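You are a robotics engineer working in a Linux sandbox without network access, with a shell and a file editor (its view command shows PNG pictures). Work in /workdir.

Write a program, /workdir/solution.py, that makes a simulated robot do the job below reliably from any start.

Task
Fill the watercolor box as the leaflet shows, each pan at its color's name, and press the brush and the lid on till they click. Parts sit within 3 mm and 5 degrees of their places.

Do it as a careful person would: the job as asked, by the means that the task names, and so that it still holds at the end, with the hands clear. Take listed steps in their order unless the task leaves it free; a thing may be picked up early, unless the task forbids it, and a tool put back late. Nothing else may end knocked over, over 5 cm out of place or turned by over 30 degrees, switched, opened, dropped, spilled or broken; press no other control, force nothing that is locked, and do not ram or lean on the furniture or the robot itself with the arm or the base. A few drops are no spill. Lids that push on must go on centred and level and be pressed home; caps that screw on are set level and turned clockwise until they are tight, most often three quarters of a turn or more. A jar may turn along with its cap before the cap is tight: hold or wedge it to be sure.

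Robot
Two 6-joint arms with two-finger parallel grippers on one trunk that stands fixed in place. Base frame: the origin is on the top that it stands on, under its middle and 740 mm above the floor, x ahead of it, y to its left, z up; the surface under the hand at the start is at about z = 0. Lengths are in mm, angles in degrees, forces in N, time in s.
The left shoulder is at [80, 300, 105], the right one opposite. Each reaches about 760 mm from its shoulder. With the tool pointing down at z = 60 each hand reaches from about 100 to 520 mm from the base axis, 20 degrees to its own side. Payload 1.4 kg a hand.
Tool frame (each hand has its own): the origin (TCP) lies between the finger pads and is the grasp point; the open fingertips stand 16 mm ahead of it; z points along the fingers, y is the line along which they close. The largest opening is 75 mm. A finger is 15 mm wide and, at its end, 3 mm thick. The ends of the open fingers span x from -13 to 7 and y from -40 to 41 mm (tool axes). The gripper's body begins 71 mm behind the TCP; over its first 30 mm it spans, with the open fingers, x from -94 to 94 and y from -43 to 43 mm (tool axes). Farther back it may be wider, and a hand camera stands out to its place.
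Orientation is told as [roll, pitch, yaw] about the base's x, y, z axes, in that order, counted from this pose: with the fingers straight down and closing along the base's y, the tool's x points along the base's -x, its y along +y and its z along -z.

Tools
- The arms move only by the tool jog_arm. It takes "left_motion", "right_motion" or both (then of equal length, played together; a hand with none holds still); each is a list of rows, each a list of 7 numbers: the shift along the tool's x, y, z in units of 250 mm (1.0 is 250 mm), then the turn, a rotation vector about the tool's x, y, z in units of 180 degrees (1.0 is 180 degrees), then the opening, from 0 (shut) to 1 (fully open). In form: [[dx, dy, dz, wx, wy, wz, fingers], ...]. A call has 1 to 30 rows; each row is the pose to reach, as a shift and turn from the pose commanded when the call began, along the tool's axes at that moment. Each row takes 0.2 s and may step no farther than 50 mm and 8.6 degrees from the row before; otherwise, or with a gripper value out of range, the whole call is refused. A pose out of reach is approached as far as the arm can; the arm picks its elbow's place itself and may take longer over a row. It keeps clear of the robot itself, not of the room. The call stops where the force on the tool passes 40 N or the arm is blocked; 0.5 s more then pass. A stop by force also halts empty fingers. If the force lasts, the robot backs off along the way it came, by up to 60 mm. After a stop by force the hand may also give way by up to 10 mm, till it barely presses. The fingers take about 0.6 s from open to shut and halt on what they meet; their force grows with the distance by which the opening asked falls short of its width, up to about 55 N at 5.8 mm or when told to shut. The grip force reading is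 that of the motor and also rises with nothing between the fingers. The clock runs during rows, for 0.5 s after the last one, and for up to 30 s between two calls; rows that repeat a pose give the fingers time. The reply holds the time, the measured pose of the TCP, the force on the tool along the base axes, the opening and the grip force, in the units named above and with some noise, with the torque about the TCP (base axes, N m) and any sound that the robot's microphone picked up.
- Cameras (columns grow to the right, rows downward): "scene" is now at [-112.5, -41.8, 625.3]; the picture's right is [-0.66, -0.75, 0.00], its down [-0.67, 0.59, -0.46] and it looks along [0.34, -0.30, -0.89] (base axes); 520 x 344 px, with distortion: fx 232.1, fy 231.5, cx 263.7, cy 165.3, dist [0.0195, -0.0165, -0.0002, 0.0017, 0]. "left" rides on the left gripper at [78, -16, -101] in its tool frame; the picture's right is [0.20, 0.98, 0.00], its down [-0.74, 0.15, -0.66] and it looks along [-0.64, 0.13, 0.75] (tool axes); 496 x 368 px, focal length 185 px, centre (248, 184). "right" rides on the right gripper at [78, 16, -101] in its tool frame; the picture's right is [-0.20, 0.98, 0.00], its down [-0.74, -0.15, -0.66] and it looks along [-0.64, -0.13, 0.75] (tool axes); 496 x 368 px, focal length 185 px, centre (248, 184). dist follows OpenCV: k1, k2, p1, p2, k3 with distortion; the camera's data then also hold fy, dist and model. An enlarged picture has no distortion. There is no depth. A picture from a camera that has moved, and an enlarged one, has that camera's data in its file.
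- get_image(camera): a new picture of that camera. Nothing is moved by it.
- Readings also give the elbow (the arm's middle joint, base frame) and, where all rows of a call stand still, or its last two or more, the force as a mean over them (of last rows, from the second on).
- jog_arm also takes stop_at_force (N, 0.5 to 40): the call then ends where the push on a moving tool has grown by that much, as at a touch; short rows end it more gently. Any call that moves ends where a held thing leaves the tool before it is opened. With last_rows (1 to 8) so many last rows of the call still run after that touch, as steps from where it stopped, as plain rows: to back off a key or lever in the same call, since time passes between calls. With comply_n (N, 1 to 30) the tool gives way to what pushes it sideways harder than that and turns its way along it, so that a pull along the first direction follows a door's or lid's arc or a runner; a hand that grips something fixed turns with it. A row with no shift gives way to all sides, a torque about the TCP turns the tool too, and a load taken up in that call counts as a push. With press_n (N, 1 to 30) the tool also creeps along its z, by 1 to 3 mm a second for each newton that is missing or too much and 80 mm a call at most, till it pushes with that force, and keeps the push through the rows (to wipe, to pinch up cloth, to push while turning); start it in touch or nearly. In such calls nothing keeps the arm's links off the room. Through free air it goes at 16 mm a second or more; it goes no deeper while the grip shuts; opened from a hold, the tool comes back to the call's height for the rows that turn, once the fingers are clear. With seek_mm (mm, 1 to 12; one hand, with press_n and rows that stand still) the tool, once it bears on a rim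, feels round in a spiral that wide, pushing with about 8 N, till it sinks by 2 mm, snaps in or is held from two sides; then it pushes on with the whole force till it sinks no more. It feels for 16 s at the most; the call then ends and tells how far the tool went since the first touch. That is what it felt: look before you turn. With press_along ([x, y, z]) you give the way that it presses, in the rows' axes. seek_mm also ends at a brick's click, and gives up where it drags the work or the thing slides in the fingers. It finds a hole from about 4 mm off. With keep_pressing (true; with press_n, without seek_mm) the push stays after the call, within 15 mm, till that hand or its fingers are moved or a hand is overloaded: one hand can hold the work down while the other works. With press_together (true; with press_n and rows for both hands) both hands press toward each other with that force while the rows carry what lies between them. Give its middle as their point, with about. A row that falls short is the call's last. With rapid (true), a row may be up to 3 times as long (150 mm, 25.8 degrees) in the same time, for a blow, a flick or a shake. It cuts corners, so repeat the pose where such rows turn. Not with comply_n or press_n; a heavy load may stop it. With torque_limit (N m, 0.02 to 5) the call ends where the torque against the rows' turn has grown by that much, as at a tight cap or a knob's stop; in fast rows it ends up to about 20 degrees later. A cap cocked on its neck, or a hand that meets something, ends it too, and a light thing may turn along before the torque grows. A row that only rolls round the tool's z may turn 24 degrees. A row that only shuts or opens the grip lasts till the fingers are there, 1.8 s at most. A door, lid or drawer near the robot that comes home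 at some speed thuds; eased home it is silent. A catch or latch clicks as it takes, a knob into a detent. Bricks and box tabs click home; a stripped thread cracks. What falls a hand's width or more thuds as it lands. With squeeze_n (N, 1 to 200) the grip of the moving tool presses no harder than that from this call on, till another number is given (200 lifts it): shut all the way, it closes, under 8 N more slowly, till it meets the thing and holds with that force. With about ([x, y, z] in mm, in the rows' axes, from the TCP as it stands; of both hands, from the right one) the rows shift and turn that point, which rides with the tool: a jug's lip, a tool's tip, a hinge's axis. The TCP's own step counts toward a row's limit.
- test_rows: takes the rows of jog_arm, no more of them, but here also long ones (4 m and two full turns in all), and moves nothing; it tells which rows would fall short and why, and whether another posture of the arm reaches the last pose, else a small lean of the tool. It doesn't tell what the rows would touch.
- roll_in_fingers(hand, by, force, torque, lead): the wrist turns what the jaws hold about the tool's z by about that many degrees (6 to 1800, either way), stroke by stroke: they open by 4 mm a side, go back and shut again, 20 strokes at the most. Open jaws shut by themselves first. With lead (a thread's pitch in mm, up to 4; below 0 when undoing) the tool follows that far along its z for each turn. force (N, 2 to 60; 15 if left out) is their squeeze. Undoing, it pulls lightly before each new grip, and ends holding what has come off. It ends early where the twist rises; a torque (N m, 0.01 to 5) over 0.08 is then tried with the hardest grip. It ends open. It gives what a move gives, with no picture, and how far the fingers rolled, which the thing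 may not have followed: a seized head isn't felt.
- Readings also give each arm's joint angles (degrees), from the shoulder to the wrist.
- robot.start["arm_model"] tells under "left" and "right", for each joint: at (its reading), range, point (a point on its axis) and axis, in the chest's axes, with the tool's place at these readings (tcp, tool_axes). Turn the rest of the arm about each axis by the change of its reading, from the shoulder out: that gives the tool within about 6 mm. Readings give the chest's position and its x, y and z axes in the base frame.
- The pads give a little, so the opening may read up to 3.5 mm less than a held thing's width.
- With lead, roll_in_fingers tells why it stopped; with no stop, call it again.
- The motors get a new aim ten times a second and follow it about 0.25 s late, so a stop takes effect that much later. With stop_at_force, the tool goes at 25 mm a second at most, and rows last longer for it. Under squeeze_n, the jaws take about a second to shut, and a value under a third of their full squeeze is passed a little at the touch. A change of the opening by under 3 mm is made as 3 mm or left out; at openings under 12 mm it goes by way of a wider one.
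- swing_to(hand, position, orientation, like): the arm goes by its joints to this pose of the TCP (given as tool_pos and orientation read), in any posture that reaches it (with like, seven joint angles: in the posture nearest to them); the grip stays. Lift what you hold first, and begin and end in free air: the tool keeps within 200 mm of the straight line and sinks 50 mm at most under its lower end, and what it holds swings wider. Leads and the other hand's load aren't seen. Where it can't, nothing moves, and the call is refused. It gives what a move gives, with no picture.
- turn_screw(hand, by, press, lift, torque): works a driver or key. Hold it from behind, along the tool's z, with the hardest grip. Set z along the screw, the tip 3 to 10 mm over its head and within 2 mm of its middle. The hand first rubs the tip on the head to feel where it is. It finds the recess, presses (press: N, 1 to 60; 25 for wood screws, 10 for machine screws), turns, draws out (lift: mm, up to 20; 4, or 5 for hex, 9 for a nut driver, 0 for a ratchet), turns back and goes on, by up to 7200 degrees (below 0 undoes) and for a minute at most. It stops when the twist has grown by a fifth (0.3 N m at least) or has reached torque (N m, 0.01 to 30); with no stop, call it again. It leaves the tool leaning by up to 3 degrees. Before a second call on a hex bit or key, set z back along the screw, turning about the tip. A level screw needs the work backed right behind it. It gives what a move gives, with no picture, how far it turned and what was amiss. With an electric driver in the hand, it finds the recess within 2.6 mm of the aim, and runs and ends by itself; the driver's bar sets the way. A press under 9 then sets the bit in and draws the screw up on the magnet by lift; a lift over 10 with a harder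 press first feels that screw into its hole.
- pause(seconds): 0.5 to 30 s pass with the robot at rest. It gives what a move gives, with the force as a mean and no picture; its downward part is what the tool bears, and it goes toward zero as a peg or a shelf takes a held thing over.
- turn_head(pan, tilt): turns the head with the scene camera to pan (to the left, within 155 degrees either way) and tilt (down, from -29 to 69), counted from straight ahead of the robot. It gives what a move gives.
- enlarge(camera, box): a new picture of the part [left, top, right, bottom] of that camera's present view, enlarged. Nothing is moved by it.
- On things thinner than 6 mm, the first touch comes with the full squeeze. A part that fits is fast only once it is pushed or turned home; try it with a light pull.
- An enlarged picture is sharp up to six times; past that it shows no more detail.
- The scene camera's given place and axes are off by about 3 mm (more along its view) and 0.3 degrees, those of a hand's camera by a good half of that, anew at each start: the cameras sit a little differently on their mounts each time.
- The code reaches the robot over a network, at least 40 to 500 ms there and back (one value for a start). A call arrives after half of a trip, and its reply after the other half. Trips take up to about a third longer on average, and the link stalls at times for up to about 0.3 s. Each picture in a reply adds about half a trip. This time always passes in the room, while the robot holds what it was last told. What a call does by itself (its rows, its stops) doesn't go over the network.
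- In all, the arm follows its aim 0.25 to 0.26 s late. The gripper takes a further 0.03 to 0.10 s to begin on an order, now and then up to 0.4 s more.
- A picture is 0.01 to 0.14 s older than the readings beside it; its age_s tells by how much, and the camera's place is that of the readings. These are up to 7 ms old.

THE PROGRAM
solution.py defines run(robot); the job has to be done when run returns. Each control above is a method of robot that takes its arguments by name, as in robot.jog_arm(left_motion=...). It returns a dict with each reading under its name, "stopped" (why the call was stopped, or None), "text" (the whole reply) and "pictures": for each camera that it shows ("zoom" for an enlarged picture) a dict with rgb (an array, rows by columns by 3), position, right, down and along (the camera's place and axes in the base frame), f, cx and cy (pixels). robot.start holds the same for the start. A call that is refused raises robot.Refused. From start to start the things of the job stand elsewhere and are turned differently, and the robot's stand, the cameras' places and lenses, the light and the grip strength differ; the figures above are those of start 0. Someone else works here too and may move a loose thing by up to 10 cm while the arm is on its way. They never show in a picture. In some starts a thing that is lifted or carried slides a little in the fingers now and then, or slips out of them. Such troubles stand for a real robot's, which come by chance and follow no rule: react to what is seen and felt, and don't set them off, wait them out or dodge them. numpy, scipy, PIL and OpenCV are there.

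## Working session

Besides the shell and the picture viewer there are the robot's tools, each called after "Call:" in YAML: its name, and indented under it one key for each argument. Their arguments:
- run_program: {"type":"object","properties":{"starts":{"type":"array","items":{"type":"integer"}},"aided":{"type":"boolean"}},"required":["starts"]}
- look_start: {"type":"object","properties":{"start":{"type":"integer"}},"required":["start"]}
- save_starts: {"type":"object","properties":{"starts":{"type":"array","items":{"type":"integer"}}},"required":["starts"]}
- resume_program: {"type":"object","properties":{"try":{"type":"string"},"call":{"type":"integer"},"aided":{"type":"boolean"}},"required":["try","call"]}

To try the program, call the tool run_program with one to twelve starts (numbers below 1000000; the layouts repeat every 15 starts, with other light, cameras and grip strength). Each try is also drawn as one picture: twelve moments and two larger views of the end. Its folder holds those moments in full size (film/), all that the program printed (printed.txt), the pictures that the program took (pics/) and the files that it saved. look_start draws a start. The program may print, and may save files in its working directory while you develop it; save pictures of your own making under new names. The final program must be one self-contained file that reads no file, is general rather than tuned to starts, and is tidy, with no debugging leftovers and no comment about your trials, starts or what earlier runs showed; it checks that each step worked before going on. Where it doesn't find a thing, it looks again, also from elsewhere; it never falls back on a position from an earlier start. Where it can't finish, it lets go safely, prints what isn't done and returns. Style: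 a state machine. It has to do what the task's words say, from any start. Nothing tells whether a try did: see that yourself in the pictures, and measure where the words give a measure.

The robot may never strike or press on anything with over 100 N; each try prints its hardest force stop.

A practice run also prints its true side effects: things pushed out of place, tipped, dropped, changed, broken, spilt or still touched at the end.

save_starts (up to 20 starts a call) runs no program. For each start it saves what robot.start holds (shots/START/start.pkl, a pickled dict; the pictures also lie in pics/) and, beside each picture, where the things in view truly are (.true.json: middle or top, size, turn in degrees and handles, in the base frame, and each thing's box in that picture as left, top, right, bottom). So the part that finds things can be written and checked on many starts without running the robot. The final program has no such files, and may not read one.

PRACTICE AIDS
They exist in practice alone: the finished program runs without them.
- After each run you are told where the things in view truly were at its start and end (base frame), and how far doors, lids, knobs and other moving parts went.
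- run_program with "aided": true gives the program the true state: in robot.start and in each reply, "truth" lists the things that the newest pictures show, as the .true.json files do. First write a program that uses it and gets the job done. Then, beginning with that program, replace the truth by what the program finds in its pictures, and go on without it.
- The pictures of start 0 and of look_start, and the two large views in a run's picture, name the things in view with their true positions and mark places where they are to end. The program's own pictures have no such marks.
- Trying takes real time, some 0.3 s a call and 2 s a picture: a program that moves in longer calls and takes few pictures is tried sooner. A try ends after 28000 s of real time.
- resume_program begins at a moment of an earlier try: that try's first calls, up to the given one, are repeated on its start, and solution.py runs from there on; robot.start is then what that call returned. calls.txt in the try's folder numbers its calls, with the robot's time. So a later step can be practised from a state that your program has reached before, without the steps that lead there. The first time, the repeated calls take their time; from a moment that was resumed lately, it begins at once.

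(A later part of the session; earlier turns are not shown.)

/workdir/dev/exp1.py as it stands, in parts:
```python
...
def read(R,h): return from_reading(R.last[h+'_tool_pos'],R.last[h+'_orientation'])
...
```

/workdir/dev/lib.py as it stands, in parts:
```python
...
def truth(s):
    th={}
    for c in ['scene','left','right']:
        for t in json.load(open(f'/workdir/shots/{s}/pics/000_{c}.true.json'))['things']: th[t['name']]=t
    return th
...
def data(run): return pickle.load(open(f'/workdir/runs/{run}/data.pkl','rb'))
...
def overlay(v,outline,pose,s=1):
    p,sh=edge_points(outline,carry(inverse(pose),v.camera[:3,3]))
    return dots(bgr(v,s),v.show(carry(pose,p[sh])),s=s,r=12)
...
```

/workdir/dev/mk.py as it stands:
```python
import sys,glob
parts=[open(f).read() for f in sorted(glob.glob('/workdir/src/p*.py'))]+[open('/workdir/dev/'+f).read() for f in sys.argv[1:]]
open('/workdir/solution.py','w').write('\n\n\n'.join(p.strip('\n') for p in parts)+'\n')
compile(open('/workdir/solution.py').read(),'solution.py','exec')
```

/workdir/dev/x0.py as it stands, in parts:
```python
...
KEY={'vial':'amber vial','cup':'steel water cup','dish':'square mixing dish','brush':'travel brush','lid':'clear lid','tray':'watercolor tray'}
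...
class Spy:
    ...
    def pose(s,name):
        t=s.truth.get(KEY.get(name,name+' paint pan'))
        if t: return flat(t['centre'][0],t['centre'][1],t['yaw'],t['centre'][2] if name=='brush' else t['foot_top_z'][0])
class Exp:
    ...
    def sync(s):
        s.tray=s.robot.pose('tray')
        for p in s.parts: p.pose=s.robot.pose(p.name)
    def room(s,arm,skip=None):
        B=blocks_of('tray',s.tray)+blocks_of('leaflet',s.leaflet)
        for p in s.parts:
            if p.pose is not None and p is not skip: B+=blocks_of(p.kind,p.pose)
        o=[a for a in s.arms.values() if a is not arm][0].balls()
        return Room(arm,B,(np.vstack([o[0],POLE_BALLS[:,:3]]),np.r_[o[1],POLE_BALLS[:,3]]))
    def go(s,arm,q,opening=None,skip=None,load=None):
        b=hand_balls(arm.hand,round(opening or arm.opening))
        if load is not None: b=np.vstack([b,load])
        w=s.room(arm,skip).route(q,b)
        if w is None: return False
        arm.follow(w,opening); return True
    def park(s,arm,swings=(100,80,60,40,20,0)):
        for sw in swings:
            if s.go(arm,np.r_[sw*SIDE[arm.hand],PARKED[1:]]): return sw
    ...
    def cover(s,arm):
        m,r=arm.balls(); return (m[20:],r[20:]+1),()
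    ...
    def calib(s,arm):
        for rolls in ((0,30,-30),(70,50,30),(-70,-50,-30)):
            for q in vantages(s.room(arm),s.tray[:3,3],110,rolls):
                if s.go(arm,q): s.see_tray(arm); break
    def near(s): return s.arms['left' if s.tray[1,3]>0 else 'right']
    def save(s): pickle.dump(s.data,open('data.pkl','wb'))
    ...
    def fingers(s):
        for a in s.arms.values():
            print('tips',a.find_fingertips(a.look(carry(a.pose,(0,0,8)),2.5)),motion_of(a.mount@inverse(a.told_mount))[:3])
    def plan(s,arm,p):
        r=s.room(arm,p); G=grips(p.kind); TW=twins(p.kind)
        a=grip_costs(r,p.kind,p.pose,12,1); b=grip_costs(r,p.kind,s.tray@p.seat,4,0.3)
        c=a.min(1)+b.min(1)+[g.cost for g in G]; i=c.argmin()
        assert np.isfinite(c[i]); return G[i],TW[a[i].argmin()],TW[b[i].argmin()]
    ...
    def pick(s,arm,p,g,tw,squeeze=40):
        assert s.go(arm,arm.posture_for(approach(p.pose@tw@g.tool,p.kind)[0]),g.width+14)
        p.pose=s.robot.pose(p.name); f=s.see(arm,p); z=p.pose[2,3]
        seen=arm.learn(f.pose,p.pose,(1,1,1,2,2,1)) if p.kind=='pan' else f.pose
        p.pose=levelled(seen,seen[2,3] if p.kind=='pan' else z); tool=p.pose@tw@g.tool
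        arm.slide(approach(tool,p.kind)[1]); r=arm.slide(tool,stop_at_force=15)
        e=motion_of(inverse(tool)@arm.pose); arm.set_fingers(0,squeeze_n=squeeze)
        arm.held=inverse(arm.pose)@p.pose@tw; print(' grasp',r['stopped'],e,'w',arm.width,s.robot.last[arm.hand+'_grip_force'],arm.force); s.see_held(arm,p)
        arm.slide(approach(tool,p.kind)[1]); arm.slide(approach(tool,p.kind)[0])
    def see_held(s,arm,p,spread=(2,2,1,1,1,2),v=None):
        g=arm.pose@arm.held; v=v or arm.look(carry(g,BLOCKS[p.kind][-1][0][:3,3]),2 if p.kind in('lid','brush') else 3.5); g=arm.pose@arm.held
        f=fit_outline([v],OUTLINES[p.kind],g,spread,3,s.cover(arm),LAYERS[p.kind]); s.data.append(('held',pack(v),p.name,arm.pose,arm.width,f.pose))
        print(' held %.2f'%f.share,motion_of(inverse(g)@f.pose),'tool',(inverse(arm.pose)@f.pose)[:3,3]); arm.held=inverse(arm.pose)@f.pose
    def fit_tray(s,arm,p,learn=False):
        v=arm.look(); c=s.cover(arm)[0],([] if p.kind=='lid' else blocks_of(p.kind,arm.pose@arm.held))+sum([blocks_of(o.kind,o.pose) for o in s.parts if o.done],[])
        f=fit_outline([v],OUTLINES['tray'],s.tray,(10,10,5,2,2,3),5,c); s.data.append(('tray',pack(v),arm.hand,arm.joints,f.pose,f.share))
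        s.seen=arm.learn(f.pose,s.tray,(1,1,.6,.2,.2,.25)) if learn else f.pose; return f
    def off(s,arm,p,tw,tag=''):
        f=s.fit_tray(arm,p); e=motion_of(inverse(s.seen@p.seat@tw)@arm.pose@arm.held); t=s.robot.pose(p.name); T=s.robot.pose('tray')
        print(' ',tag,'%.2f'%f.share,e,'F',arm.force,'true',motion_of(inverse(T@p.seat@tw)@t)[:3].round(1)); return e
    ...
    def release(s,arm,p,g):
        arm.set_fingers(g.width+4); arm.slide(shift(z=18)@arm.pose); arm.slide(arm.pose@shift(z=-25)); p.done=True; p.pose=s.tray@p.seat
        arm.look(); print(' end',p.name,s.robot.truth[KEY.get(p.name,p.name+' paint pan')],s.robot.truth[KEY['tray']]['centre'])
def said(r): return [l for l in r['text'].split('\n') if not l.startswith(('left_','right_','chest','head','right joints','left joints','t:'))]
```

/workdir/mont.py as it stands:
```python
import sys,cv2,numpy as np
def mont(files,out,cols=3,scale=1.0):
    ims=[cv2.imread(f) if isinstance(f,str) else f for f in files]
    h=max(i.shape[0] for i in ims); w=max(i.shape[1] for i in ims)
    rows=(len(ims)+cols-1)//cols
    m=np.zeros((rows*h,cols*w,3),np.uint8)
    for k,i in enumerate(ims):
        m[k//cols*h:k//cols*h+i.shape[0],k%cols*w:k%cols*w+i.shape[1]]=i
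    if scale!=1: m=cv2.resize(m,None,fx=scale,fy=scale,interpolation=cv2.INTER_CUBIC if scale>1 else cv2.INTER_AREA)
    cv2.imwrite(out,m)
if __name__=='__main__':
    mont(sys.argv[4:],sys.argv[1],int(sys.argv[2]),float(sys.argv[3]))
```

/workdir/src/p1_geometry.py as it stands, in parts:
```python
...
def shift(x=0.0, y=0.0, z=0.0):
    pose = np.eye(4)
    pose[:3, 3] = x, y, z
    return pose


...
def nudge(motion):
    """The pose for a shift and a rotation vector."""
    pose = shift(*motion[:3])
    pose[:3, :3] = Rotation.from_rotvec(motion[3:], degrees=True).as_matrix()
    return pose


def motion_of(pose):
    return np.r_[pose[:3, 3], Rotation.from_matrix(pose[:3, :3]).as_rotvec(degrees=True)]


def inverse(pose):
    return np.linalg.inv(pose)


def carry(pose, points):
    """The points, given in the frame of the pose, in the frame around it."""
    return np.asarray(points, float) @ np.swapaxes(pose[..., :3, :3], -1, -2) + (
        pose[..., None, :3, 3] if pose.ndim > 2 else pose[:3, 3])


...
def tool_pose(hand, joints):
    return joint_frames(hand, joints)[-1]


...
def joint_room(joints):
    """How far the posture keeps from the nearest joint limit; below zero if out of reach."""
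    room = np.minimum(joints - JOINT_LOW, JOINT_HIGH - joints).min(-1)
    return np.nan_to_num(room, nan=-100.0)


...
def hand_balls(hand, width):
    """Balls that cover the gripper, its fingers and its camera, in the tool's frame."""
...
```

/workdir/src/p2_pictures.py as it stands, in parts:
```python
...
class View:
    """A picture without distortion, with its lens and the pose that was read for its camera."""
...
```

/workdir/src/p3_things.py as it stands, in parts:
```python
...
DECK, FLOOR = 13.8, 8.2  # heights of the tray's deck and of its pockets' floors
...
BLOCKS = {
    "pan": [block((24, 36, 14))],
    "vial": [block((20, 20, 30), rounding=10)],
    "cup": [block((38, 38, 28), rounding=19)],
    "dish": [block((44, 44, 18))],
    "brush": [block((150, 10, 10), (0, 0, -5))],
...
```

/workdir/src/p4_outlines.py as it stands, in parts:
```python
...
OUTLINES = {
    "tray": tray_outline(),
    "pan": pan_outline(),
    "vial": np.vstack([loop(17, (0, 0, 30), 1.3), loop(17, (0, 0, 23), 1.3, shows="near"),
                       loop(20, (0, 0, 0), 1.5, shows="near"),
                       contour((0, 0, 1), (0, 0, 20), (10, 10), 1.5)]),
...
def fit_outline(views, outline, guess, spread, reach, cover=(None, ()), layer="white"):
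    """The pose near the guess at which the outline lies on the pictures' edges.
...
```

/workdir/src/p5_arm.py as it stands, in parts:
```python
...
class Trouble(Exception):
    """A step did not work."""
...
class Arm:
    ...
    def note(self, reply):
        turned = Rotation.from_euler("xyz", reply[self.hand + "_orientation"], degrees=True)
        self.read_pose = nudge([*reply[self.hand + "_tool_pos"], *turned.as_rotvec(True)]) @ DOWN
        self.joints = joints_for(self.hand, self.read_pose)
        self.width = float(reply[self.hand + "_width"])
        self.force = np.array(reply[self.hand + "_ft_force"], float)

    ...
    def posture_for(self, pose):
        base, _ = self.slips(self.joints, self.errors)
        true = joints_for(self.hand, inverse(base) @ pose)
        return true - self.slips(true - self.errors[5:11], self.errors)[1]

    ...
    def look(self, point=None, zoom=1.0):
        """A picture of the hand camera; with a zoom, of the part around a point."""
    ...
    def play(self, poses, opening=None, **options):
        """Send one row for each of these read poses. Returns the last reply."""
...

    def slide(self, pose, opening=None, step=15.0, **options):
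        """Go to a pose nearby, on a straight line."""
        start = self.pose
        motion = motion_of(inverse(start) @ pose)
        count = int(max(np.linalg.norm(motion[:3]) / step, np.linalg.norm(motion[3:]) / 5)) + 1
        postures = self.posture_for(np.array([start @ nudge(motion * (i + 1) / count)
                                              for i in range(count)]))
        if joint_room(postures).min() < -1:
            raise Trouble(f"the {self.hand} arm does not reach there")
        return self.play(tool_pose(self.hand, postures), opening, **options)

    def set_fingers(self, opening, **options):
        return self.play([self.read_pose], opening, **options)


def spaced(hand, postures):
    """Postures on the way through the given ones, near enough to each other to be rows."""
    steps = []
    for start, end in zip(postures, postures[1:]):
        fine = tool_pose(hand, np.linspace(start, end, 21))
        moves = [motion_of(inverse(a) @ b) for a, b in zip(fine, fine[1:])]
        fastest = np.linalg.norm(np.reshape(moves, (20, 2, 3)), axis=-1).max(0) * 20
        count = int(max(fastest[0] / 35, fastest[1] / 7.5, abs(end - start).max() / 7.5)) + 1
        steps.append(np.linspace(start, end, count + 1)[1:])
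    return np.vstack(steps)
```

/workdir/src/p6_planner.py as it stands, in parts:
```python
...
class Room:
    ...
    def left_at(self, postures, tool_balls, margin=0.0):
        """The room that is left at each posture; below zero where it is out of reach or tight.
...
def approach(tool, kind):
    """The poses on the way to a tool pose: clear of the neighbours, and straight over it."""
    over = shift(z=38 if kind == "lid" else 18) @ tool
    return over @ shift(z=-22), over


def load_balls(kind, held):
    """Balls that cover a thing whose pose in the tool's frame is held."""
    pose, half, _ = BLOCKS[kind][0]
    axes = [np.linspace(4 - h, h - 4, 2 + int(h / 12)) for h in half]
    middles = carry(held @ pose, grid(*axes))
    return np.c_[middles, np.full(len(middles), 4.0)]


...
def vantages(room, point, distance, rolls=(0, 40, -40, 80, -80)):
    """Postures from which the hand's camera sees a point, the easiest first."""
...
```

Call:
run_program:
  starts: [0]
  aided: true

```text
start 0: the program ran to its end; ended at 225 s after 129 calls; force stops 0; side effects: none; picture: runs/008_start0/film.png
truly, at the start (base frame, mm): watercolor tray middle [293.0, -309.0, 14.0], turned -90.0 degrees; yellow paint pan middle [185.0, 10.0, 7.0], turned -116.0 degrees; orange paint pan middle [109.0, -27.0, 7.0], turned -58.0 degrees; red paint pan middle [260.0, -6.0, 7.0], turned 47.0 degrees; pink paint pan middle [267.0, 71.0, 7.0], turned 133.0 degrees; purple paint pan middle [109.0, 43.0, 7.0], turned 160.0 degrees; blue paint pan middle [439.0, -116.0, 7.0], turned -81.0 degrees; teal paint pan middle [318.0, -84.0, 7.0], turned -160.0 degrees; green paint pan middle [189.0, -204.0, 7.0], turned 171.0 degrees; brown paint pan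 middle [224.0, -95.0, 7.0], turned 74.0 degrees; black paint pan middle [372.0, -134.0, 7.0], turned -128.0 degrees; amber vial middle [147.0, -271.0, 15.0], turned 74.0 degrees; steel water cup middle [432.0, -270.0, 14.0], turned -76.0 degrees; square mixing dish middle [419.0, 50.0, 9.0], turned -57.0 degrees; travel brush middle [430.0, -419.0, 17.0], turned -75.0 degrees; clear lid middle [208.0, -689.0, 30.0], turned 37.0 degrees
truly, at the end (base frame, mm): watercolor tray middle [293.0, -309.0, 14.0], turned -90.0 degrees; yellow paint pan middle [324.0, -207.0, 15.0], turned 90.0 degrees; orange paint pan middle [324.0, -235.0, 15.0], turned -90.0 degrees; red paint pan middle [324.0, -265.0, 15.0], turned 90.0 degrees; pink paint pan middle [325.0, -293.0, 18.0], turned 90.0 degrees; purple paint pan middle [109.0, 43.0, 7.0], turned 160.0 degrees; blue paint pan middle [439.0, -116.0, 7.0], turned -81.0 degrees; teal paint pan middle [318.0, -84.0, 7.0], turned -160.0 degrees; green paint pan middle [189.0, -204.0, 7.0], turned 171.0 degrees; brown paint pan middle [224.0, -95.0, 7.0], turned 74.0 degrees; black paint pan middle [372.0, -134.0, 7.0], turned -128.0 degrees; amber vial middle [147.0, -271.0, 15.0], turned 74.0 degrees; steel water cup middle [432.0, -270.0, 14.0], turned -76.0 degrees; square mixing dish middle [419.0, 50.0, 9.0], turned -57.0 degrees; travel brush middle [430.0, -419.0, 17.0], turned -75.0 degrees; clear lid middle [208.0, -689.0, 30.0], turned 37.0 degrees
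33 -0.11  0.23  0.02] w 35.1 33.0 [ 0.2 -0.5  1.7]
 held 0.98 [-0.67  0.32  0.19 -0.24  0.52 -0.32] tool [-0.37  0.04 22.85]
 held 1.00 [ 0.03  0.    0.08 -0.1  -0.3  -0.01] tool [-0.4   0.04 22.77]
  align 0.70 [ 0.6  -0.57  9.7   0.53  0.07 -0.17] F [ 0.3 -0.6  1.7] true [ 1.  -1.   7.8]
  align 0.73 [ 0.13 -0.11  8.03 -0.29  0.33  0.  ] F [-2.7  0.5 -0.9] true [ 1.  -1.   6.8]
  offset 0.72 [-0.43  2.06  8.51 -0.01  0.37  0.08] F [-2.4 -0.8 -1. ] true [1.  2.  6.8]
["stopped in row 1 (right hand): the force on the tool changed by as much as was asked; the commanded pose now lies on the row's line, as far along as the tool got"]
  down 0.69 [-0.36  1.63  7.79 -0.1   0.28  0.02] F [-2.5 -0.4  1. ] true [1.  1.  5.8]
['the right tool went since the first touch: [0.2, -0.1, 0.5]'] 18.600000000000023
  seek 0.68 [-1.71  0.12  2.56 -0.85  2.62  0.07] F [ 0.4  1.9 10.3] true [ 0.   0.  -0.2]
 held 1.00 [-0.06  0.02  0.18  0.09 -0.21  0.  ] tool [-0.34  0.06 22.6 ]
 end yellow {'name': 'yellow paint pan', 'centre': [324.0, -207.0, 15.0], 'size': [24.0, 36.0, 14.0], 'yaw': 90.0, 'tilt': 0, 'foot_top_z': [8.0, 22.0]} [293.0, -309.0, 14.0]
red 36 0.0
red see 1.00 [ 0.03 -0.11  0.09 -0.14 -0.3  -0.21]
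 grasp None [-0.52  0.27 -0.92 -0.11 -0.28 -0.21] w 35.1 32.8 [ 0.3 -0.5  0.1]
 held 0.97 [-0.97  0.08  0.04 -0.39  0.22 -0.35] tool [ 1.24 -0.02 23.51]
 held 0.85 [ 0.01  0.04  0.04  0.17 -0.1   0.06] tool [ 1.23  0.02 23.47]
  align 0.85 [-0.26  0.78  9.38 -0.61 -0.49  0.03] F [1.  0.2 0.4] true [0.  1.  7.8]
  align 0.85 [ 1.81 -0.79  7.63 -0.28 -0.24  0.09] F [-2.3 -1.1 -0.9] true [ 3.  -1.   5.8]
  align 0.86 [ 1.17  0.76  8.56  0.14 -0.04  0.2 ] F [ 0.6  0.2 -0.2] true [2.  1.  6.8]
  align 0.85 [-0.5  -0.19  9.51 -0.12  0.13  0.14] F [ 0.2  0.2 -2.8] true [0.  0.  7.8]
  offset 0.88 [-0.18 -0.92  9.56 -0.02  0.11 -0.34] F [-1.8 -0.9  0. ] true [ 1.  -1.   7.8]
[]
  down 0.87 [-0.4  -0.11  1.55 -0.11  0.08 -0.39] F [-0.4  0.1  3.4] true [ 0.   0.  -0.2]
[]
  press 0.87 [-0.54 -0.16  1.41 -0.06  0.18 -0.39] F [1.  0.7 6.3] true [ 0.   0.  -0.2]
['the right tool went since the first touch: [0.3, -0.2, 0.1]'] 17.900000000000006
  seek 0.86 [-0.8  -0.08  1.67  0.41  0.09 -0.16] F [-2.6  2.4  9.3] true [ 0.   0.  -0.2]
 held 0.86 [-0.1   0.01  0.01  0.01  0.15 -0.06] tool [ 1.32  0.03 23.46]
 end red {'name': 'red paint pan', 'centre': [324.0, -265.0, 15.0], 'size': [24.0, 36.0, 14.0], 'yaw': 90.0, 'tilt': 0, 'foot_top_z': [8.0, 22.0]} [293.0, -309.0, 14.0]
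real 381
```

```bash
cd /workdir; head -42 runs/008_start0/printed.txt | cut -c1-200; cd dev; cat > t.py <<'EOF'
from lib import *
D=data('008_start0'); H=[d for d in D if d[0]=='held']; T=[d for d in D if d[0]=='tray']
ims=[overlay(View(*d[1]),OUTLINES['pan'],d[5]) for d in (H[2],H[5],H[8])]+[overlay(View(*d[1]),OUTLINES['tray'],d[4]) for d in (T[5],T[12],T[-1])]
mont(ims,'../pics/a.png',3,1.2)
EOF
python3 t.py
```

```text
tips True [-1.16 -0.74  0.4 ]
tips True [-0.22 -0.03 -2.5 ]
orange 24 0.0
orange see 1.00 [ 0.03 -1.24  0.37 -0.54 -0.14 -0.44]
 grasp None [ 0.09  0.35  0.35  0.38 -0.03 -0.25] w 23.0 37.1 [-0.5 -0.6  0.1]
 held 0.94 [-0.17 -0.59  0.45 -0.33 -0.5  -0.06] tool [ 1.36  0.02 22.43]
 held 0.88 [-0.02 -0.16  0.18 -0.15 -0.03  0.05] tool [ 1.51  0.04 22.24]
  align 0.76 [-0.09 -0.42  8.55 -0.23  0.18 -0.21] F [2.6 0.2 1.7] true [0.  0.  6.8]
  align 0.77 [-0.27  0.8   9.12 -0.16  0.2  -0.04] F [-4.  -1.7 -0.5] true [-1.   1.   7.8]
  align 0.77 [ 0.04 -0.75  8.79 -0.26  0.15 -0.04] F [ 2.7  0.3 -0.6] true [ 0.  -1.   7.8]
  align 0.77 [-0.51 -0.14  8.62 -0.09 -0.06  0.02] F [-1.4 -0.9 -0.6] true [-1.   0.   7.8]
[]
  down 0.75 [-0.39 -0.34  1.08  0.31 -0.03  0.07] F [4.4 0.2 4.9] true [-1.   0.  -0.2]
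 held 0.85 [-0.04 -0.11  0.15  0.01  0.04  0.02] tool [ 1.62  0.08 22.09]
 end orange {'name': 'orange paint pan', 'centre': [324.0, -235.0, 15.0], 'size': [24.0, 36.0, 14.0], 'yaw': -90.0, 'tilt': 0, 'foot_top_z': [8.0, 22.0]} [293.0, -309.0, 14.0]
pink 24 0.0
pink see 1.00 [-0.42 -0.33  0.84  0.55  0.31 -0.64]
 grasp None [-0.35 -0.4   0.68 -0.23 -0.03  0.01] w 23.0 37.1 [0.2 1.4 2.7]
 held 0.92 [ 0.38 -0.6  -0.16 -0.43 -0.13 -0.21] tool [ 1.09  0.07 22.27]
 held 0.86 [-0.02 -0.09  0.12 -0.13  0.03  0.07] tool [ 1.17  0.1  22.15]
  align 0.74 [-0.24  1.07  8.97  0.02 -0.02 -0.08] F [ 0.5 -1.   1.3] true [-1.   1.   7.8]
  align 0.73 [-0.28  0.99  8.95  0.04 -0.04 -0.08] F [-0.3  0.2 -0.4] true [-1.   1.   7.8]
  align 0.75 [-0.32 -0.61  8.56 -0.12 -0.04  0.38] F [ 1.2 -0.6 -0.4] true [-1.   0.   7.8]
  align 0.74 [-0.48 -0.02  8.65 -0.04 -0.06  0.19] F [-1.5  0.4  0.4] true [-1.   0.   7.8]
  offset 0.72 [-0.47  1.89  9.12  0.01 -0.05  0.18] F [-2.4  0.7 -1.2] true [-1.   2.   7.8]
['the right tool went since the first touch: [0.0, 0.7, 0.1]'] 18.599999999999994
  seek 0.74 [-0.87  1.56  6.5  -0.6  -1.   -0.39] F [-1.4 -1.4 10.7] true [-1.   2.   5.8]
 held 0.86 [-0.01 -0.    0.1   0.35 -0.06 -0.02] tool [ 1.17  0.1  22.05]
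 end pink {'name': 'pink paint pan', 'centre': [326.0, -293.0, 18.0], 'size': [24.0, 36.0, 14.0], 'yaw': 91.0, 'tilt': 11, 'foot_top_z': [8.0, 28.0]} [293.0, -309.0, 14.0]
yellow 36 0.0
yellow see 1.00 [ 0.32 -0.01 -0.44  0.07 -0.35 -0.55]
 grasp None [ 0.44  0.85 -0.33 -0.11  0.23  0.02] w 35.1 33.0 [ 0.2 -0.5  1.7]
 held 0.98 [-0.67  0.32  0.19 -0.24  0.52 -0.32] tool [-0.37  0.04 22.85]
 held 1.00 [ 0.03  0.    0.08 -0.1  -0.3  -0.01] tool [-0.4   0.04 22.77]
  align 0.70 [ 0.6  -0.57  9.7   0.53  0.07 -0.17] F [ 0.3 -0.6  1.7] true [ 1.  -1.   7.8]
  align 0.73 [ 0.13 -0.11  8.03 -0.29  0.33  0.  ] F [-2.7  0.5 -0.9] true [ 1.  -1.   6.8]
  offset 0.72 [-0.43  2.06  8.51 -0.01  0.37  0.08] F [-2.4 -0.8 -1. ] true [1.  2.  6.8]
["stopped in row 1 (right hand): the force on the tool changed by as much as was asked; the commanded pose now lies on the row's line, as far along as the tool got"]
  down 0.69 [-0.36  1.63  7.79 -0.1   0.28  0.02] F [-2.5 -0.4  1. ] true [1.  1.  5.8]
['the right tool went since the first touch: [0.2, -0.1, 0.5]'] 18.600000000000023
  seek 0.68 [-1.71  0.12  2.56 -0.85  2.62  0.07] F [ 0.4  1.9 10.3] true [ 0.   0.  -0.2]
 held 1.00 [-0.06  0.02  0.18  0.09 -0.21  0.  ] tool [-0.34  0.06 22.6 ]
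```

View /workdir/pics/a.png

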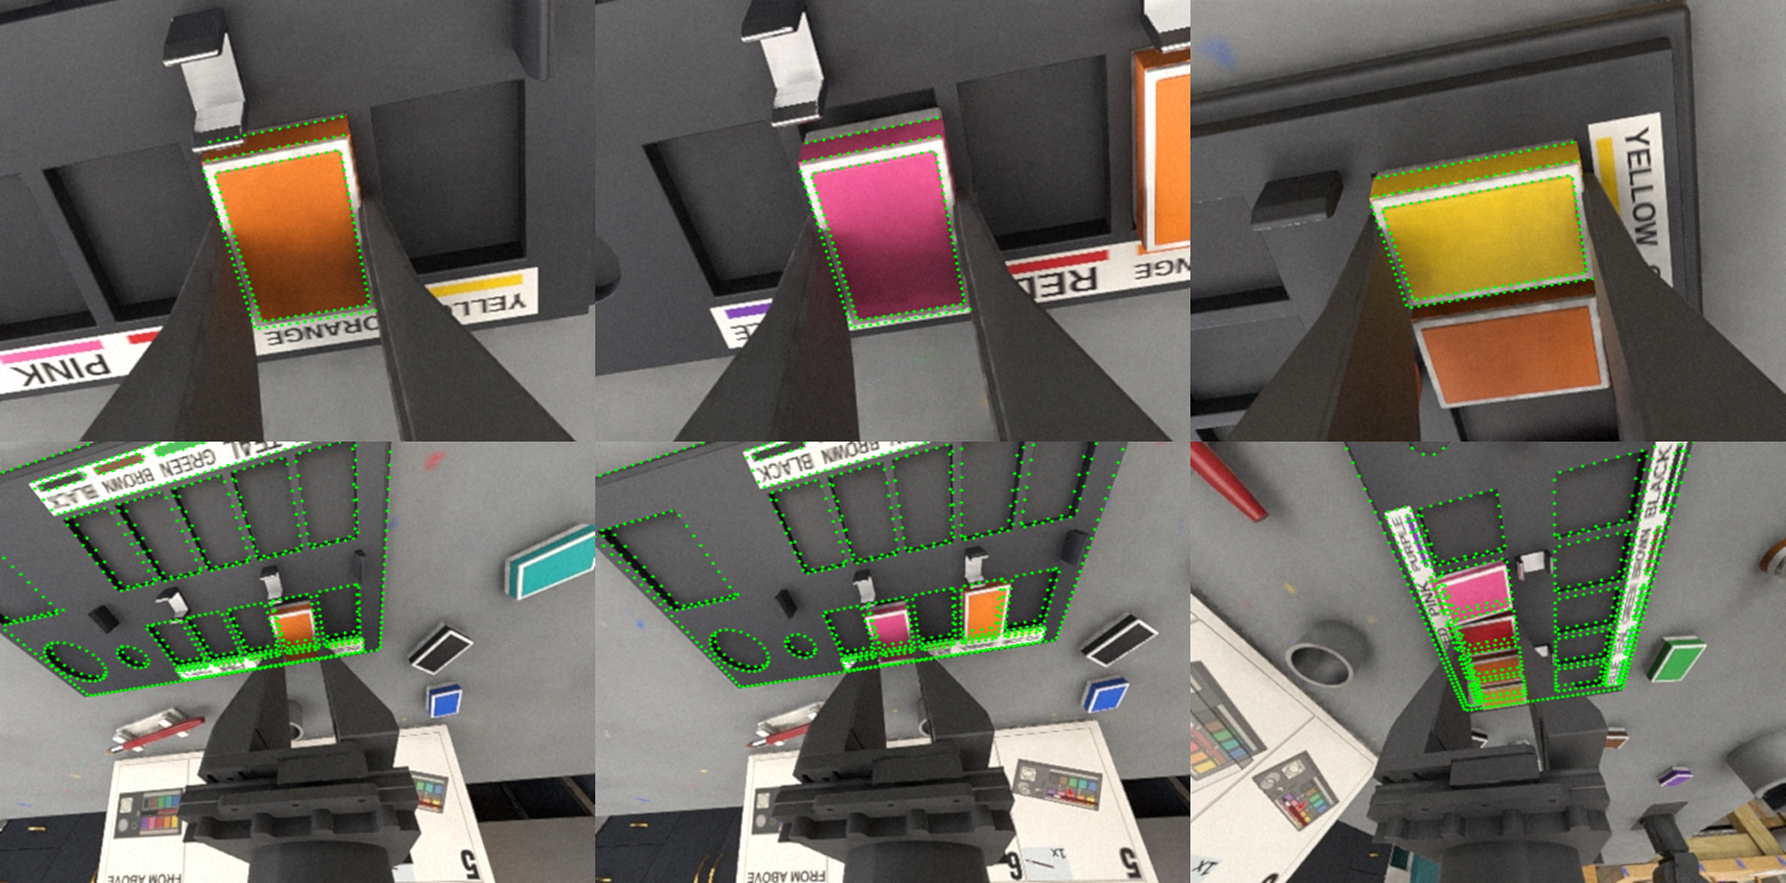

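```bash
cd /workdir/dev; cat > x1.py <<'EOF'
def run(robot):
    E=Exp(robot); t0=time.time()
    try:
        arm=E.near(); other=[a for a in E.arms.values() if a is not arm][0]; E.park(other,(0,)); E.calib(arm); E.sync()
        q=vantages(E.room(arm),E.tray[:3,3],70)[0]; E.go(arm,q); print(q)
        h=arm.hand; aim=[arm.read_pose]; home=aim[0]; rs=np.random.RandomState(1)
        def send(offs,**k):
            P=[shift(*o)@home for o in offs]
            rows=[[*(motion_of(inverse(aim[0])@p)/((250,)*3+(180,)*3)).tolist(),1.0] for p in P]
            r=E.robot.jog_arm(**{h+'_motion':rows},**k); aim[0]=P[-1]; arm.note(r); return motion_of(arm.read_pose@inverse(shift(*offs[-1])@home))[3:],arm.read_pose[:3,3]-P[-1][:3,3]
        d=np.array([1,1,1.])
        styles={'plain':lambda t:[t],'above':lambda t:[t+(0,0,4),t+(0,0,4),t+(0,0,2),t],'diag':lambda t:[t+3*d,t+3*d,t+2*d,t+d,t],
          'dither':lambda t:[t+d*a for a in(2,2,-1.5,-1.5,1,1,-.6,-.6,.3,.3,0)],'spiral':lambda t:[t+np.array([np.cos(k*1.05),np.sin(k*1.05),.5*np.cos(k*1.05)])*2.5*(1-k/18) for k in range(19)]}
        for n,f in styles.items():
            L=[];C=[];F=[];A=[]
            for k in range(10):
                t=np.r_[rs.uniform(-1.2,1.2,2),0]; a,l=send(f(t)); L.append(l); F.append(arm.force); A.append(a)
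                v=arm.look(); ft=fit_outline([v],OUTLINES['tray'],E.tray,(10,10,5,2,2,3),4,E.cover(arm))
                C.append(carry(E.tray@inverse(ft.pose),arm.pose[:3,3])-arm.pose[:3,3])
            L,C,F,A=map(np.array,(L,C,F,A)); print(n,'lag',L.mean(0),L.std(0),'ang',A.std(0),'true-read',C.mean(0),C.std(0),'total',(L+C).std(0),'F',F.mean(0),F.std(0))
            E.data.append((n,L,C,F,A))
    finally:
        E.save(); print('real',round(time.time()-t0))
EOF
python3 mk.py x0.py x1.py
```

```text
(no output)
```

Call:
run_program:
  starts: [0,4]
  aided: true

```text
start 0: the program ran to its end; ended at 187 s after 108 calls; force stops 0; side effects: none; picture: runs/009_start0/film.png
truly, at the start (base frame, mm): watercolor tray middle [293.0, -309.0, 14.0], turned -90.0 degrees; yellow paint pan middle [185.0, 10.0, 7.0], turned -116.0 degrees; orange paint pan middle [109.0, -27.0, 7.0], turned -58.0 degrees; red paint pan middle [260.0, -6.0, 7.0], turned 47.0 degrees; pink paint pan middle [267.0, 71.0, 7.0], turned 133.0 degrees; purple paint pan middle [109.0, 43.0, 7.0], turned 160.0 degrees; blue paint pan middle [439.0, -116.0, 7.0], turned -81.0 degrees; teal paint pan middle [318.0, -84.0, 7.0], turned -160.0 degrees; green paint pan middle [189.0, -204.0, 7.0], turned 171.0 degrees; brown paint pan middle [224.0, -95.0, 7.0], turned 74.0 degrees; black paint pan middle [372.0, -134.0, 7.0], turned -128.0 degrees; amber vial middle [147.0, -271.0, 15.0], turned 74.0 degrees; steel water cup middle [432.0, -270.0, 14.0], turned -76.0 degrees; square mixing dish middle [419.0, 50.0, 9.0], turned -57.0 degrees; travel brush middle [430.0, -419.0, 17.0], turned -75.0 degrees; clear lid middle [208.0, -689.0, 30.0], turned 37.0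 degrees
truly, at the end (base frame, mm): watercolor tray middle [293.0, -309.0, 14.0], turned -90.0 degrees; yellow paint pan middle [185.0, 10.0, 7.0], turned -116.0 degrees; orange paint pan middle [109.0, -27.0, 7.0], turned -58.0 degrees; red paint pan middle [260.0, -6.0, 7.0], turned 47.0 degrees; pink paint pan middle [267.0, 71.0, 7.0], turned 133.0 degrees; purple paint pan middle [109.0, 43.0, 7.0], turned 160.0 degrees; blue paint pan middle [439.0, -116.0, 7.0], turned -81.0 degrees; teal paint pan middle [318.0, -84.0, 7.0], turned -160.0 degrees; green paint pan middle [189.0, -204.0, 7.0], turned 171.0 degrees; brown paint pan middle [224.0, -95.0, 7.0], turned 74.0 degrees; black paint pan middle [372.0, -134.0, 7.0], turned -128.0 degrees; amber vial middle [147.0, -271.0, 15.0], turned 74.0 degrees; steel water cup middle [432.0, -270.0, 14.0], turned -76.0 degrees; square mixing dish middle [419.0, 50.0, 9.0], turned -57.0 degrees; travel brush middle [430.0, -419.0, 17.0], turned -75.0 degrees; clear lid middle [208.0, -689.0, 30.0], turned 37.0 degrees
[ -1.62   7.94 109.04  61.78   2.12   3.16]
plain lag [ 0.06  0.17 -0.13] [0.27 0.36 0.17] ang [0.   0.04 0.07] true-read [ 0.21 -0.5  -0.33] [0.05 0.49 0.07] total [0.26 0.74 0.22] F [ 0.41 -0.24  0.07] [1.66 0.48 0.64]
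above lag [0.02 0.13 0.31] [0.18 0.3  0.27] ang [0.   0.05 0.05] true-read [ 0.2  -0.36 -0.17] [0.1  0.37 0.12] total [0.19 0.57 0.32] F [ 0.07 -0.27  0.6 ] [1.49 0.4  0.81]
diag lag [-0.07  0.4  -0.11] [0.39 0.33 0.39] ang [0.05 0.03 0.05] true-read [ 0.17  0.6  -0.39] [0.06 0.1  0.04] total [0.34 0.3  0.4 ] F [2.26 0.36 0.28] [0.92 0.55 0.46]
dither lag [ 0.34 -0.02 -0.17] [0.27 0.24 0.13] ang [0.04 0.05 0.05] true-read [ 0.24 -0.45 -0.32] [0.12 0.3  0.09] total [0.24 0.3  0.21] F [-0.92 -0.29 -0.14] [1.07 0.62 0.51]
spiral lag [-0.07 -0.16 -0.31] [0.33 0.21 0.27] ang [0.04 0.06 0.03] true-read [ 0.23 -0.07 -0.45] [0.15 0.23 0.14] total [0.4  0.18 0.36] F [ 0.47  0.33 -0.25] [1.07 0.51 0.61]
real 200

start 4: the program ran to its end; ended at 170 s after 107 calls; force stops 0; side effects: none; picture: runs/009_start4/film.png
truly, at the start (base frame, mm): watercolor tray middle [503.0, -43.0, 14.0], turned 3.0 degrees; yellow paint pan middle [261.0, 21.0, 7.0], turned 17.0 degrees; orange paint pan middle [255.0, -67.0, 7.0], turned -18.0 degrees; red paint pan middle [92.0, 121.0, 7.0], turned -107.0 degrees; pink paint pan middle [166.0, 50.0, 7.0], turned 99.0 degrees; purple paint pan middle [213.0, -175.0, 7.0], turned 117.0 degrees; blue paint pan middle [377.0, 112.0, 7.0], turned -41.0 degrees; teal paint pan middle [298.0, 92.0, 7.0], turned 89.0 degrees; green paint pan middle [321.0, -53.0, 7.0], turned -34.0 degrees; brown paint pan middle [334.0, -215.0, 7.0], turned -112.0 degrees; black paint pan middle [316.0, 41.0, 7.0], turned -18.0 degrees; amber vial middle [285.0, 137.0, 15.0], turned 15.0 degrees; steel water cup middle [420.0, -163.0, 14.0], turned -75.0 degrees; square mixing dish middle [105.0, -48.0, 9.0], turned 77.0 degrees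; travel brush middle [605.0, 118.0, 17.0], turned -29.0 degrees; clear lid middle [785.0, -20.0, 30.0], turned 83.0 degrees
truly, at the end (base frame, mm): watercolor tray middle [503.0, -43.0, 14.0], turned 3.0 degrees; yellow paint pan middle [261.0, 21.0, 7.0], turned 17.0 degrees; orange paint pan middle [255.0, -67.0, 7.0], turned -18.0 degrees; red paint pan middle [92.0, 121.0, 7.0], turned -107.0 degrees; pink paint pan middle [166.0, 50.0, 7.0], turned 99.0 degrees; purple paint pan middle [213.0, -175.0, 7.0], turned 117.0 degrees; blue paint pan middle [377.0, 112.0, 7.0], turned -41.0 degrees; teal paint pan middle [298.0, 92.0, 7.0], turned 89.0 degrees; green paint pan middle [321.0, -53.0, 7.0], turned -34.0 degrees; brown paint pan middle [334.0, -215.0, 7.0], turned -112.0 degrees; black paint pan middle [316.0, 41.0, 7.0], turned -18.0 degrees; amber vial middle [285.0, 137.0, 15.0], turned 15.0 degrees; steel water cup middle [420.0, -163.0, 14.0], turned -75.0 degrees; square mixing dish middle [105.0, -48.0, 9.0], turned 77.0 degrees; travel brush middle [605.0, 118.0, 17.0], turned -29.0 degrees; clear lid middle [785.0, -20.0, 30.0], turned 83.0 degrees
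[ 35.16  54.59  35.68  72.83  -0.5  -31.36]
plain lag [-0.99  0.53  0.36] [0.73 0.54 1.02] ang [0.18 0.18 0.05] true-read [-0.51 -1.67 -1.01] [0.17 0.27 0.24] total [0.8  0.63 1.22] F [0.93 0.64 0.15] [5.03 3.42 1.53]
above lag [-1.39  1.04  0.47] [0.73 0.58 0.83] ang [0.07 0.1  0.05] true-read [-1.14 -1.31 -1.29] [0.42 0.56 0.25] total [0.54 0.92 1.06] F [3.81 2.58 1.12] [2.32 2.17 0.84]
diag lag [-1.27  0.27 -0.22] [0.33 0.47 0.41] ang [0.05 0.05 0.04] true-read [-1.62 -0.42 -1.36] [0.28 0.38 0.13] total [0.44 0.61 0.44] F [5.57 4.04 1.51] [1.12 0.89 0.5 ]
dither lag [-0.43  1.2   1.79] [0.6  0.49 0.49] ang [0.07 0.12 0.06] true-read [-1.16 -0.95 -0.97] [0.34 0.57 0.35] total [0.42 0.67 0.77] F [-0.69 -0.51 -0.68] [4.22 2.79 1.46]
spiral lag [-0.75  0.7   0.79] [0.59 0.58 1.26] ang [0.14 0.18 0.06] true-read [-1.07 -1.1  -0.96] [0.27 0.47 0.37] total [0.52 0.73 1.56] F [-1.05 -0.89 -0.36] [3.97 2.46 1.22]
real 191
```

```bash
cd /workdir; python3 - <<'EOF'
s=open('src/p5_arm.py').read()
a=s.index('    def slide('); b=s.index('    def set_fingers')
s=s[:a]+'''    def trace(self, poses, opening=None, **options):
        """Go through these poses, one for each row."""
        postures = self.posture_for(np.array(poses))
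        if joint_room(postures).min() < -1:
            raise Trouble(f"the {self.hand} arm does not reach there")
        return self.play(tool_pose(self.hand, postures), opening, **options)

    def slide(self, *poses, step=12.0, opening=None):
        """Go through poses nearby, on straight lines."""
        rows = []
        for start, end in zip((self.pose, *poses), poses):
            rows += between(start, end, step)
        return self.trace(rows, opening)

'''+s[b:]
s=s.replace('''def spaced(hand''','''def between(start, end, step):
    """Poses on the straight way from start to end, without the first."""
    motion = motion_of(inverse(start) @ end)
    count = int(max(np.linalg.norm(motion[:3]) / step, np.linalg.norm(motion[3:]) / 4)) + 1
    return [start @ nudge(motion * (i + 1) / count) for i in range(count)]


def spaced(hand''')
open('src/p5_arm.py','w').write(s)
s=open('src/p6_planner.py').read()
s+='''
def corner_first(kind, heading):
    """The poses, in its seat's frame, that take a part into its pocket in spite of some mm of error.

    The part dips one corner into the pocket, is pushed against the walls there and comes level.
    """
    half, rounding = BLOCKS[kind][0][1:]
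    way = np.array([np.cos(np.radians(heading)), np.sin(np.radians(heading)), 0])
    corner = shift(*(way * rounding if rounding else np.sign(way) * half))
    push, depth = (way if rounding else np.sign(way)), DECK - FLOOR
    axis = np.cross((0, 0, 1), way) * {"pan": 9, "vial": 10, "cup": 7, "dish": 6}[kind]
    # At each stage: the share of the tilt, the shift toward the corner, the height, the rows.
    stages = [(1, -2.3, depth + 3.5, 1), (1, -2.3, depth - 3.2, 3), (1, 2, depth - 3.8, 3),
              (0, 2, 0, 4), (0, 0, -1.5, 2)]
    steps = [np.array(stages[0][:3])]
    for *stage, rows in stages[1:]:
        steps += list(np.linspace(steps[-1], stage, rows + 1)[1:])
    return np.array([shift(*(push * along)[:2], height) @ corner @ nudge([0, 0, 0, *axis * tilt])
                     @ inverse(corner) for tilt, along, height in steps])

'''
open('src/p6_planner.py','w').write(s)
s=open('dev/x0.py').read()
s=s.replace("arm.slide(approach(tool,p.kind)[1]); r=arm.slide(tool,stop_at_force=15)","r=arm.slide(approach(tool,p.kind)[1],tool,step=7)")
s=s.replace("arm.slide(approach(tool,p.kind)[1]); arm.slide(approach(tool,p.kind)[0])","arm.slide(*approach(tool,p.kind)[::-1])")
s=s.replace("arm.slide(shift(z=18)@arm.pose); arm.slide(arm.pose@shift(z=-25))","arm.slide(*approach(arm.pose,p.kind)[::-1])")
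s=s.replace("def said","""    def insert(s,arm,p,tw,err=0):
        tool=s.tray@p.seat@tw@inverse(arm.held)
        assert s.go(arm,arm.posture_for(approach(tool,p.kind)[0]),skip=p,load=load_balls(p.kind,arm.held))
        s.fit_tray(arm,p,True); s.see_held(arm,p); rs=np.random.RandomState(len(s.data))
        for k in range(4):
            room=s.room(arm,p); H=[45,135,225,315]
            L=[room.left_at(arm.posture_for(s.seen@p.seat@corner_first(p.kind,h)[[0,3,6]]@tw@inverse(arm.held)),hand_balls(arm.hand,round(arm.width+1))).min() for h in H]
            h=H[np.argsort(L)[::-1][k%2]]; C=corner_first(p.kind,h)
            T=lambda:s.seen@p.seat@C@tw@inverse(arm.held)
            arm.slide(approach(s.seen@p.seat@tw@inverse(arm.held),p.kind)[1],T()[0]); s.fit_tray(arm,p)
            e=shift(*rs.uniform(-err,err,2)); r=arm.trace(np.r_[[e@T()[0]],e@T()])
            o=s.off(arm,p,tw,f'try{k} h{h} L{np.round(L)} e{e[:2,3]} {r["stopped"]}'); s.see_held(arm,p)
            if (inverse(s.seen@p.seat)@arm.pose@arm.held)[2,3]<3.5: return
def said""")
s=s.replace("print(' end',p.name,s.robot.truth[KEY.get(p.name,p.name+' paint pan')],s.robot.truth[KEY['tray']]['centre'])","t=s.robot.truth[KEY.get(p.name,p.name+' paint pan')]; print(' end',t['foot_top_z'],t['tilt'],s.robot.truth[KEY['tray']]['centre'],s.robot.truth[KEY['tray']]['yaw']); s.tray=s.robot.pose('tray')")
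open('dev/x0.py','w').write(s)
EOF
cd dev; cat > x1.py <<'EOF'
def run(robot):
    E=Exp(robot); t0=time.time()
    try:
        E.fingers(); arm=E.near(); other=[a for a in E.arms.values() if a is not arm][0]; E.park(other,(0,)); E.calib(arm); E.sync()
        for k,p in enumerate(E.parts[:13]):
            try:
                p.pose=E.robot.pose(p.name)
                g,a,b=E.plan(arm,p); print(p.name,g.width,round(g.cost,1)); E.pick(arm,p,g,a)
                if arm.width<g.width-4: print('missed'); arm.set_fingers(60); continue
                E.insert(arm,p,b,1.0); E.release(arm,p,g)
            except (Trouble,AssertionError) as e:
                print('TROUBLE',repr(e)); arm.set_fingers(arm.width+5); arm.slide(arm.pose@shift(z=-40))
        pickle.dump({h:(a.errors,a.knowledge,a.mount,a.told_mount) for h,a in E.arms.items()},open('arms.pkl','wb'))
    finally:
        E.save(); print('real',round(time.time()-t0)); print(' '*1500)
EOF
python3 mk.py x0.py x1.py
```

```text
(no output)
```

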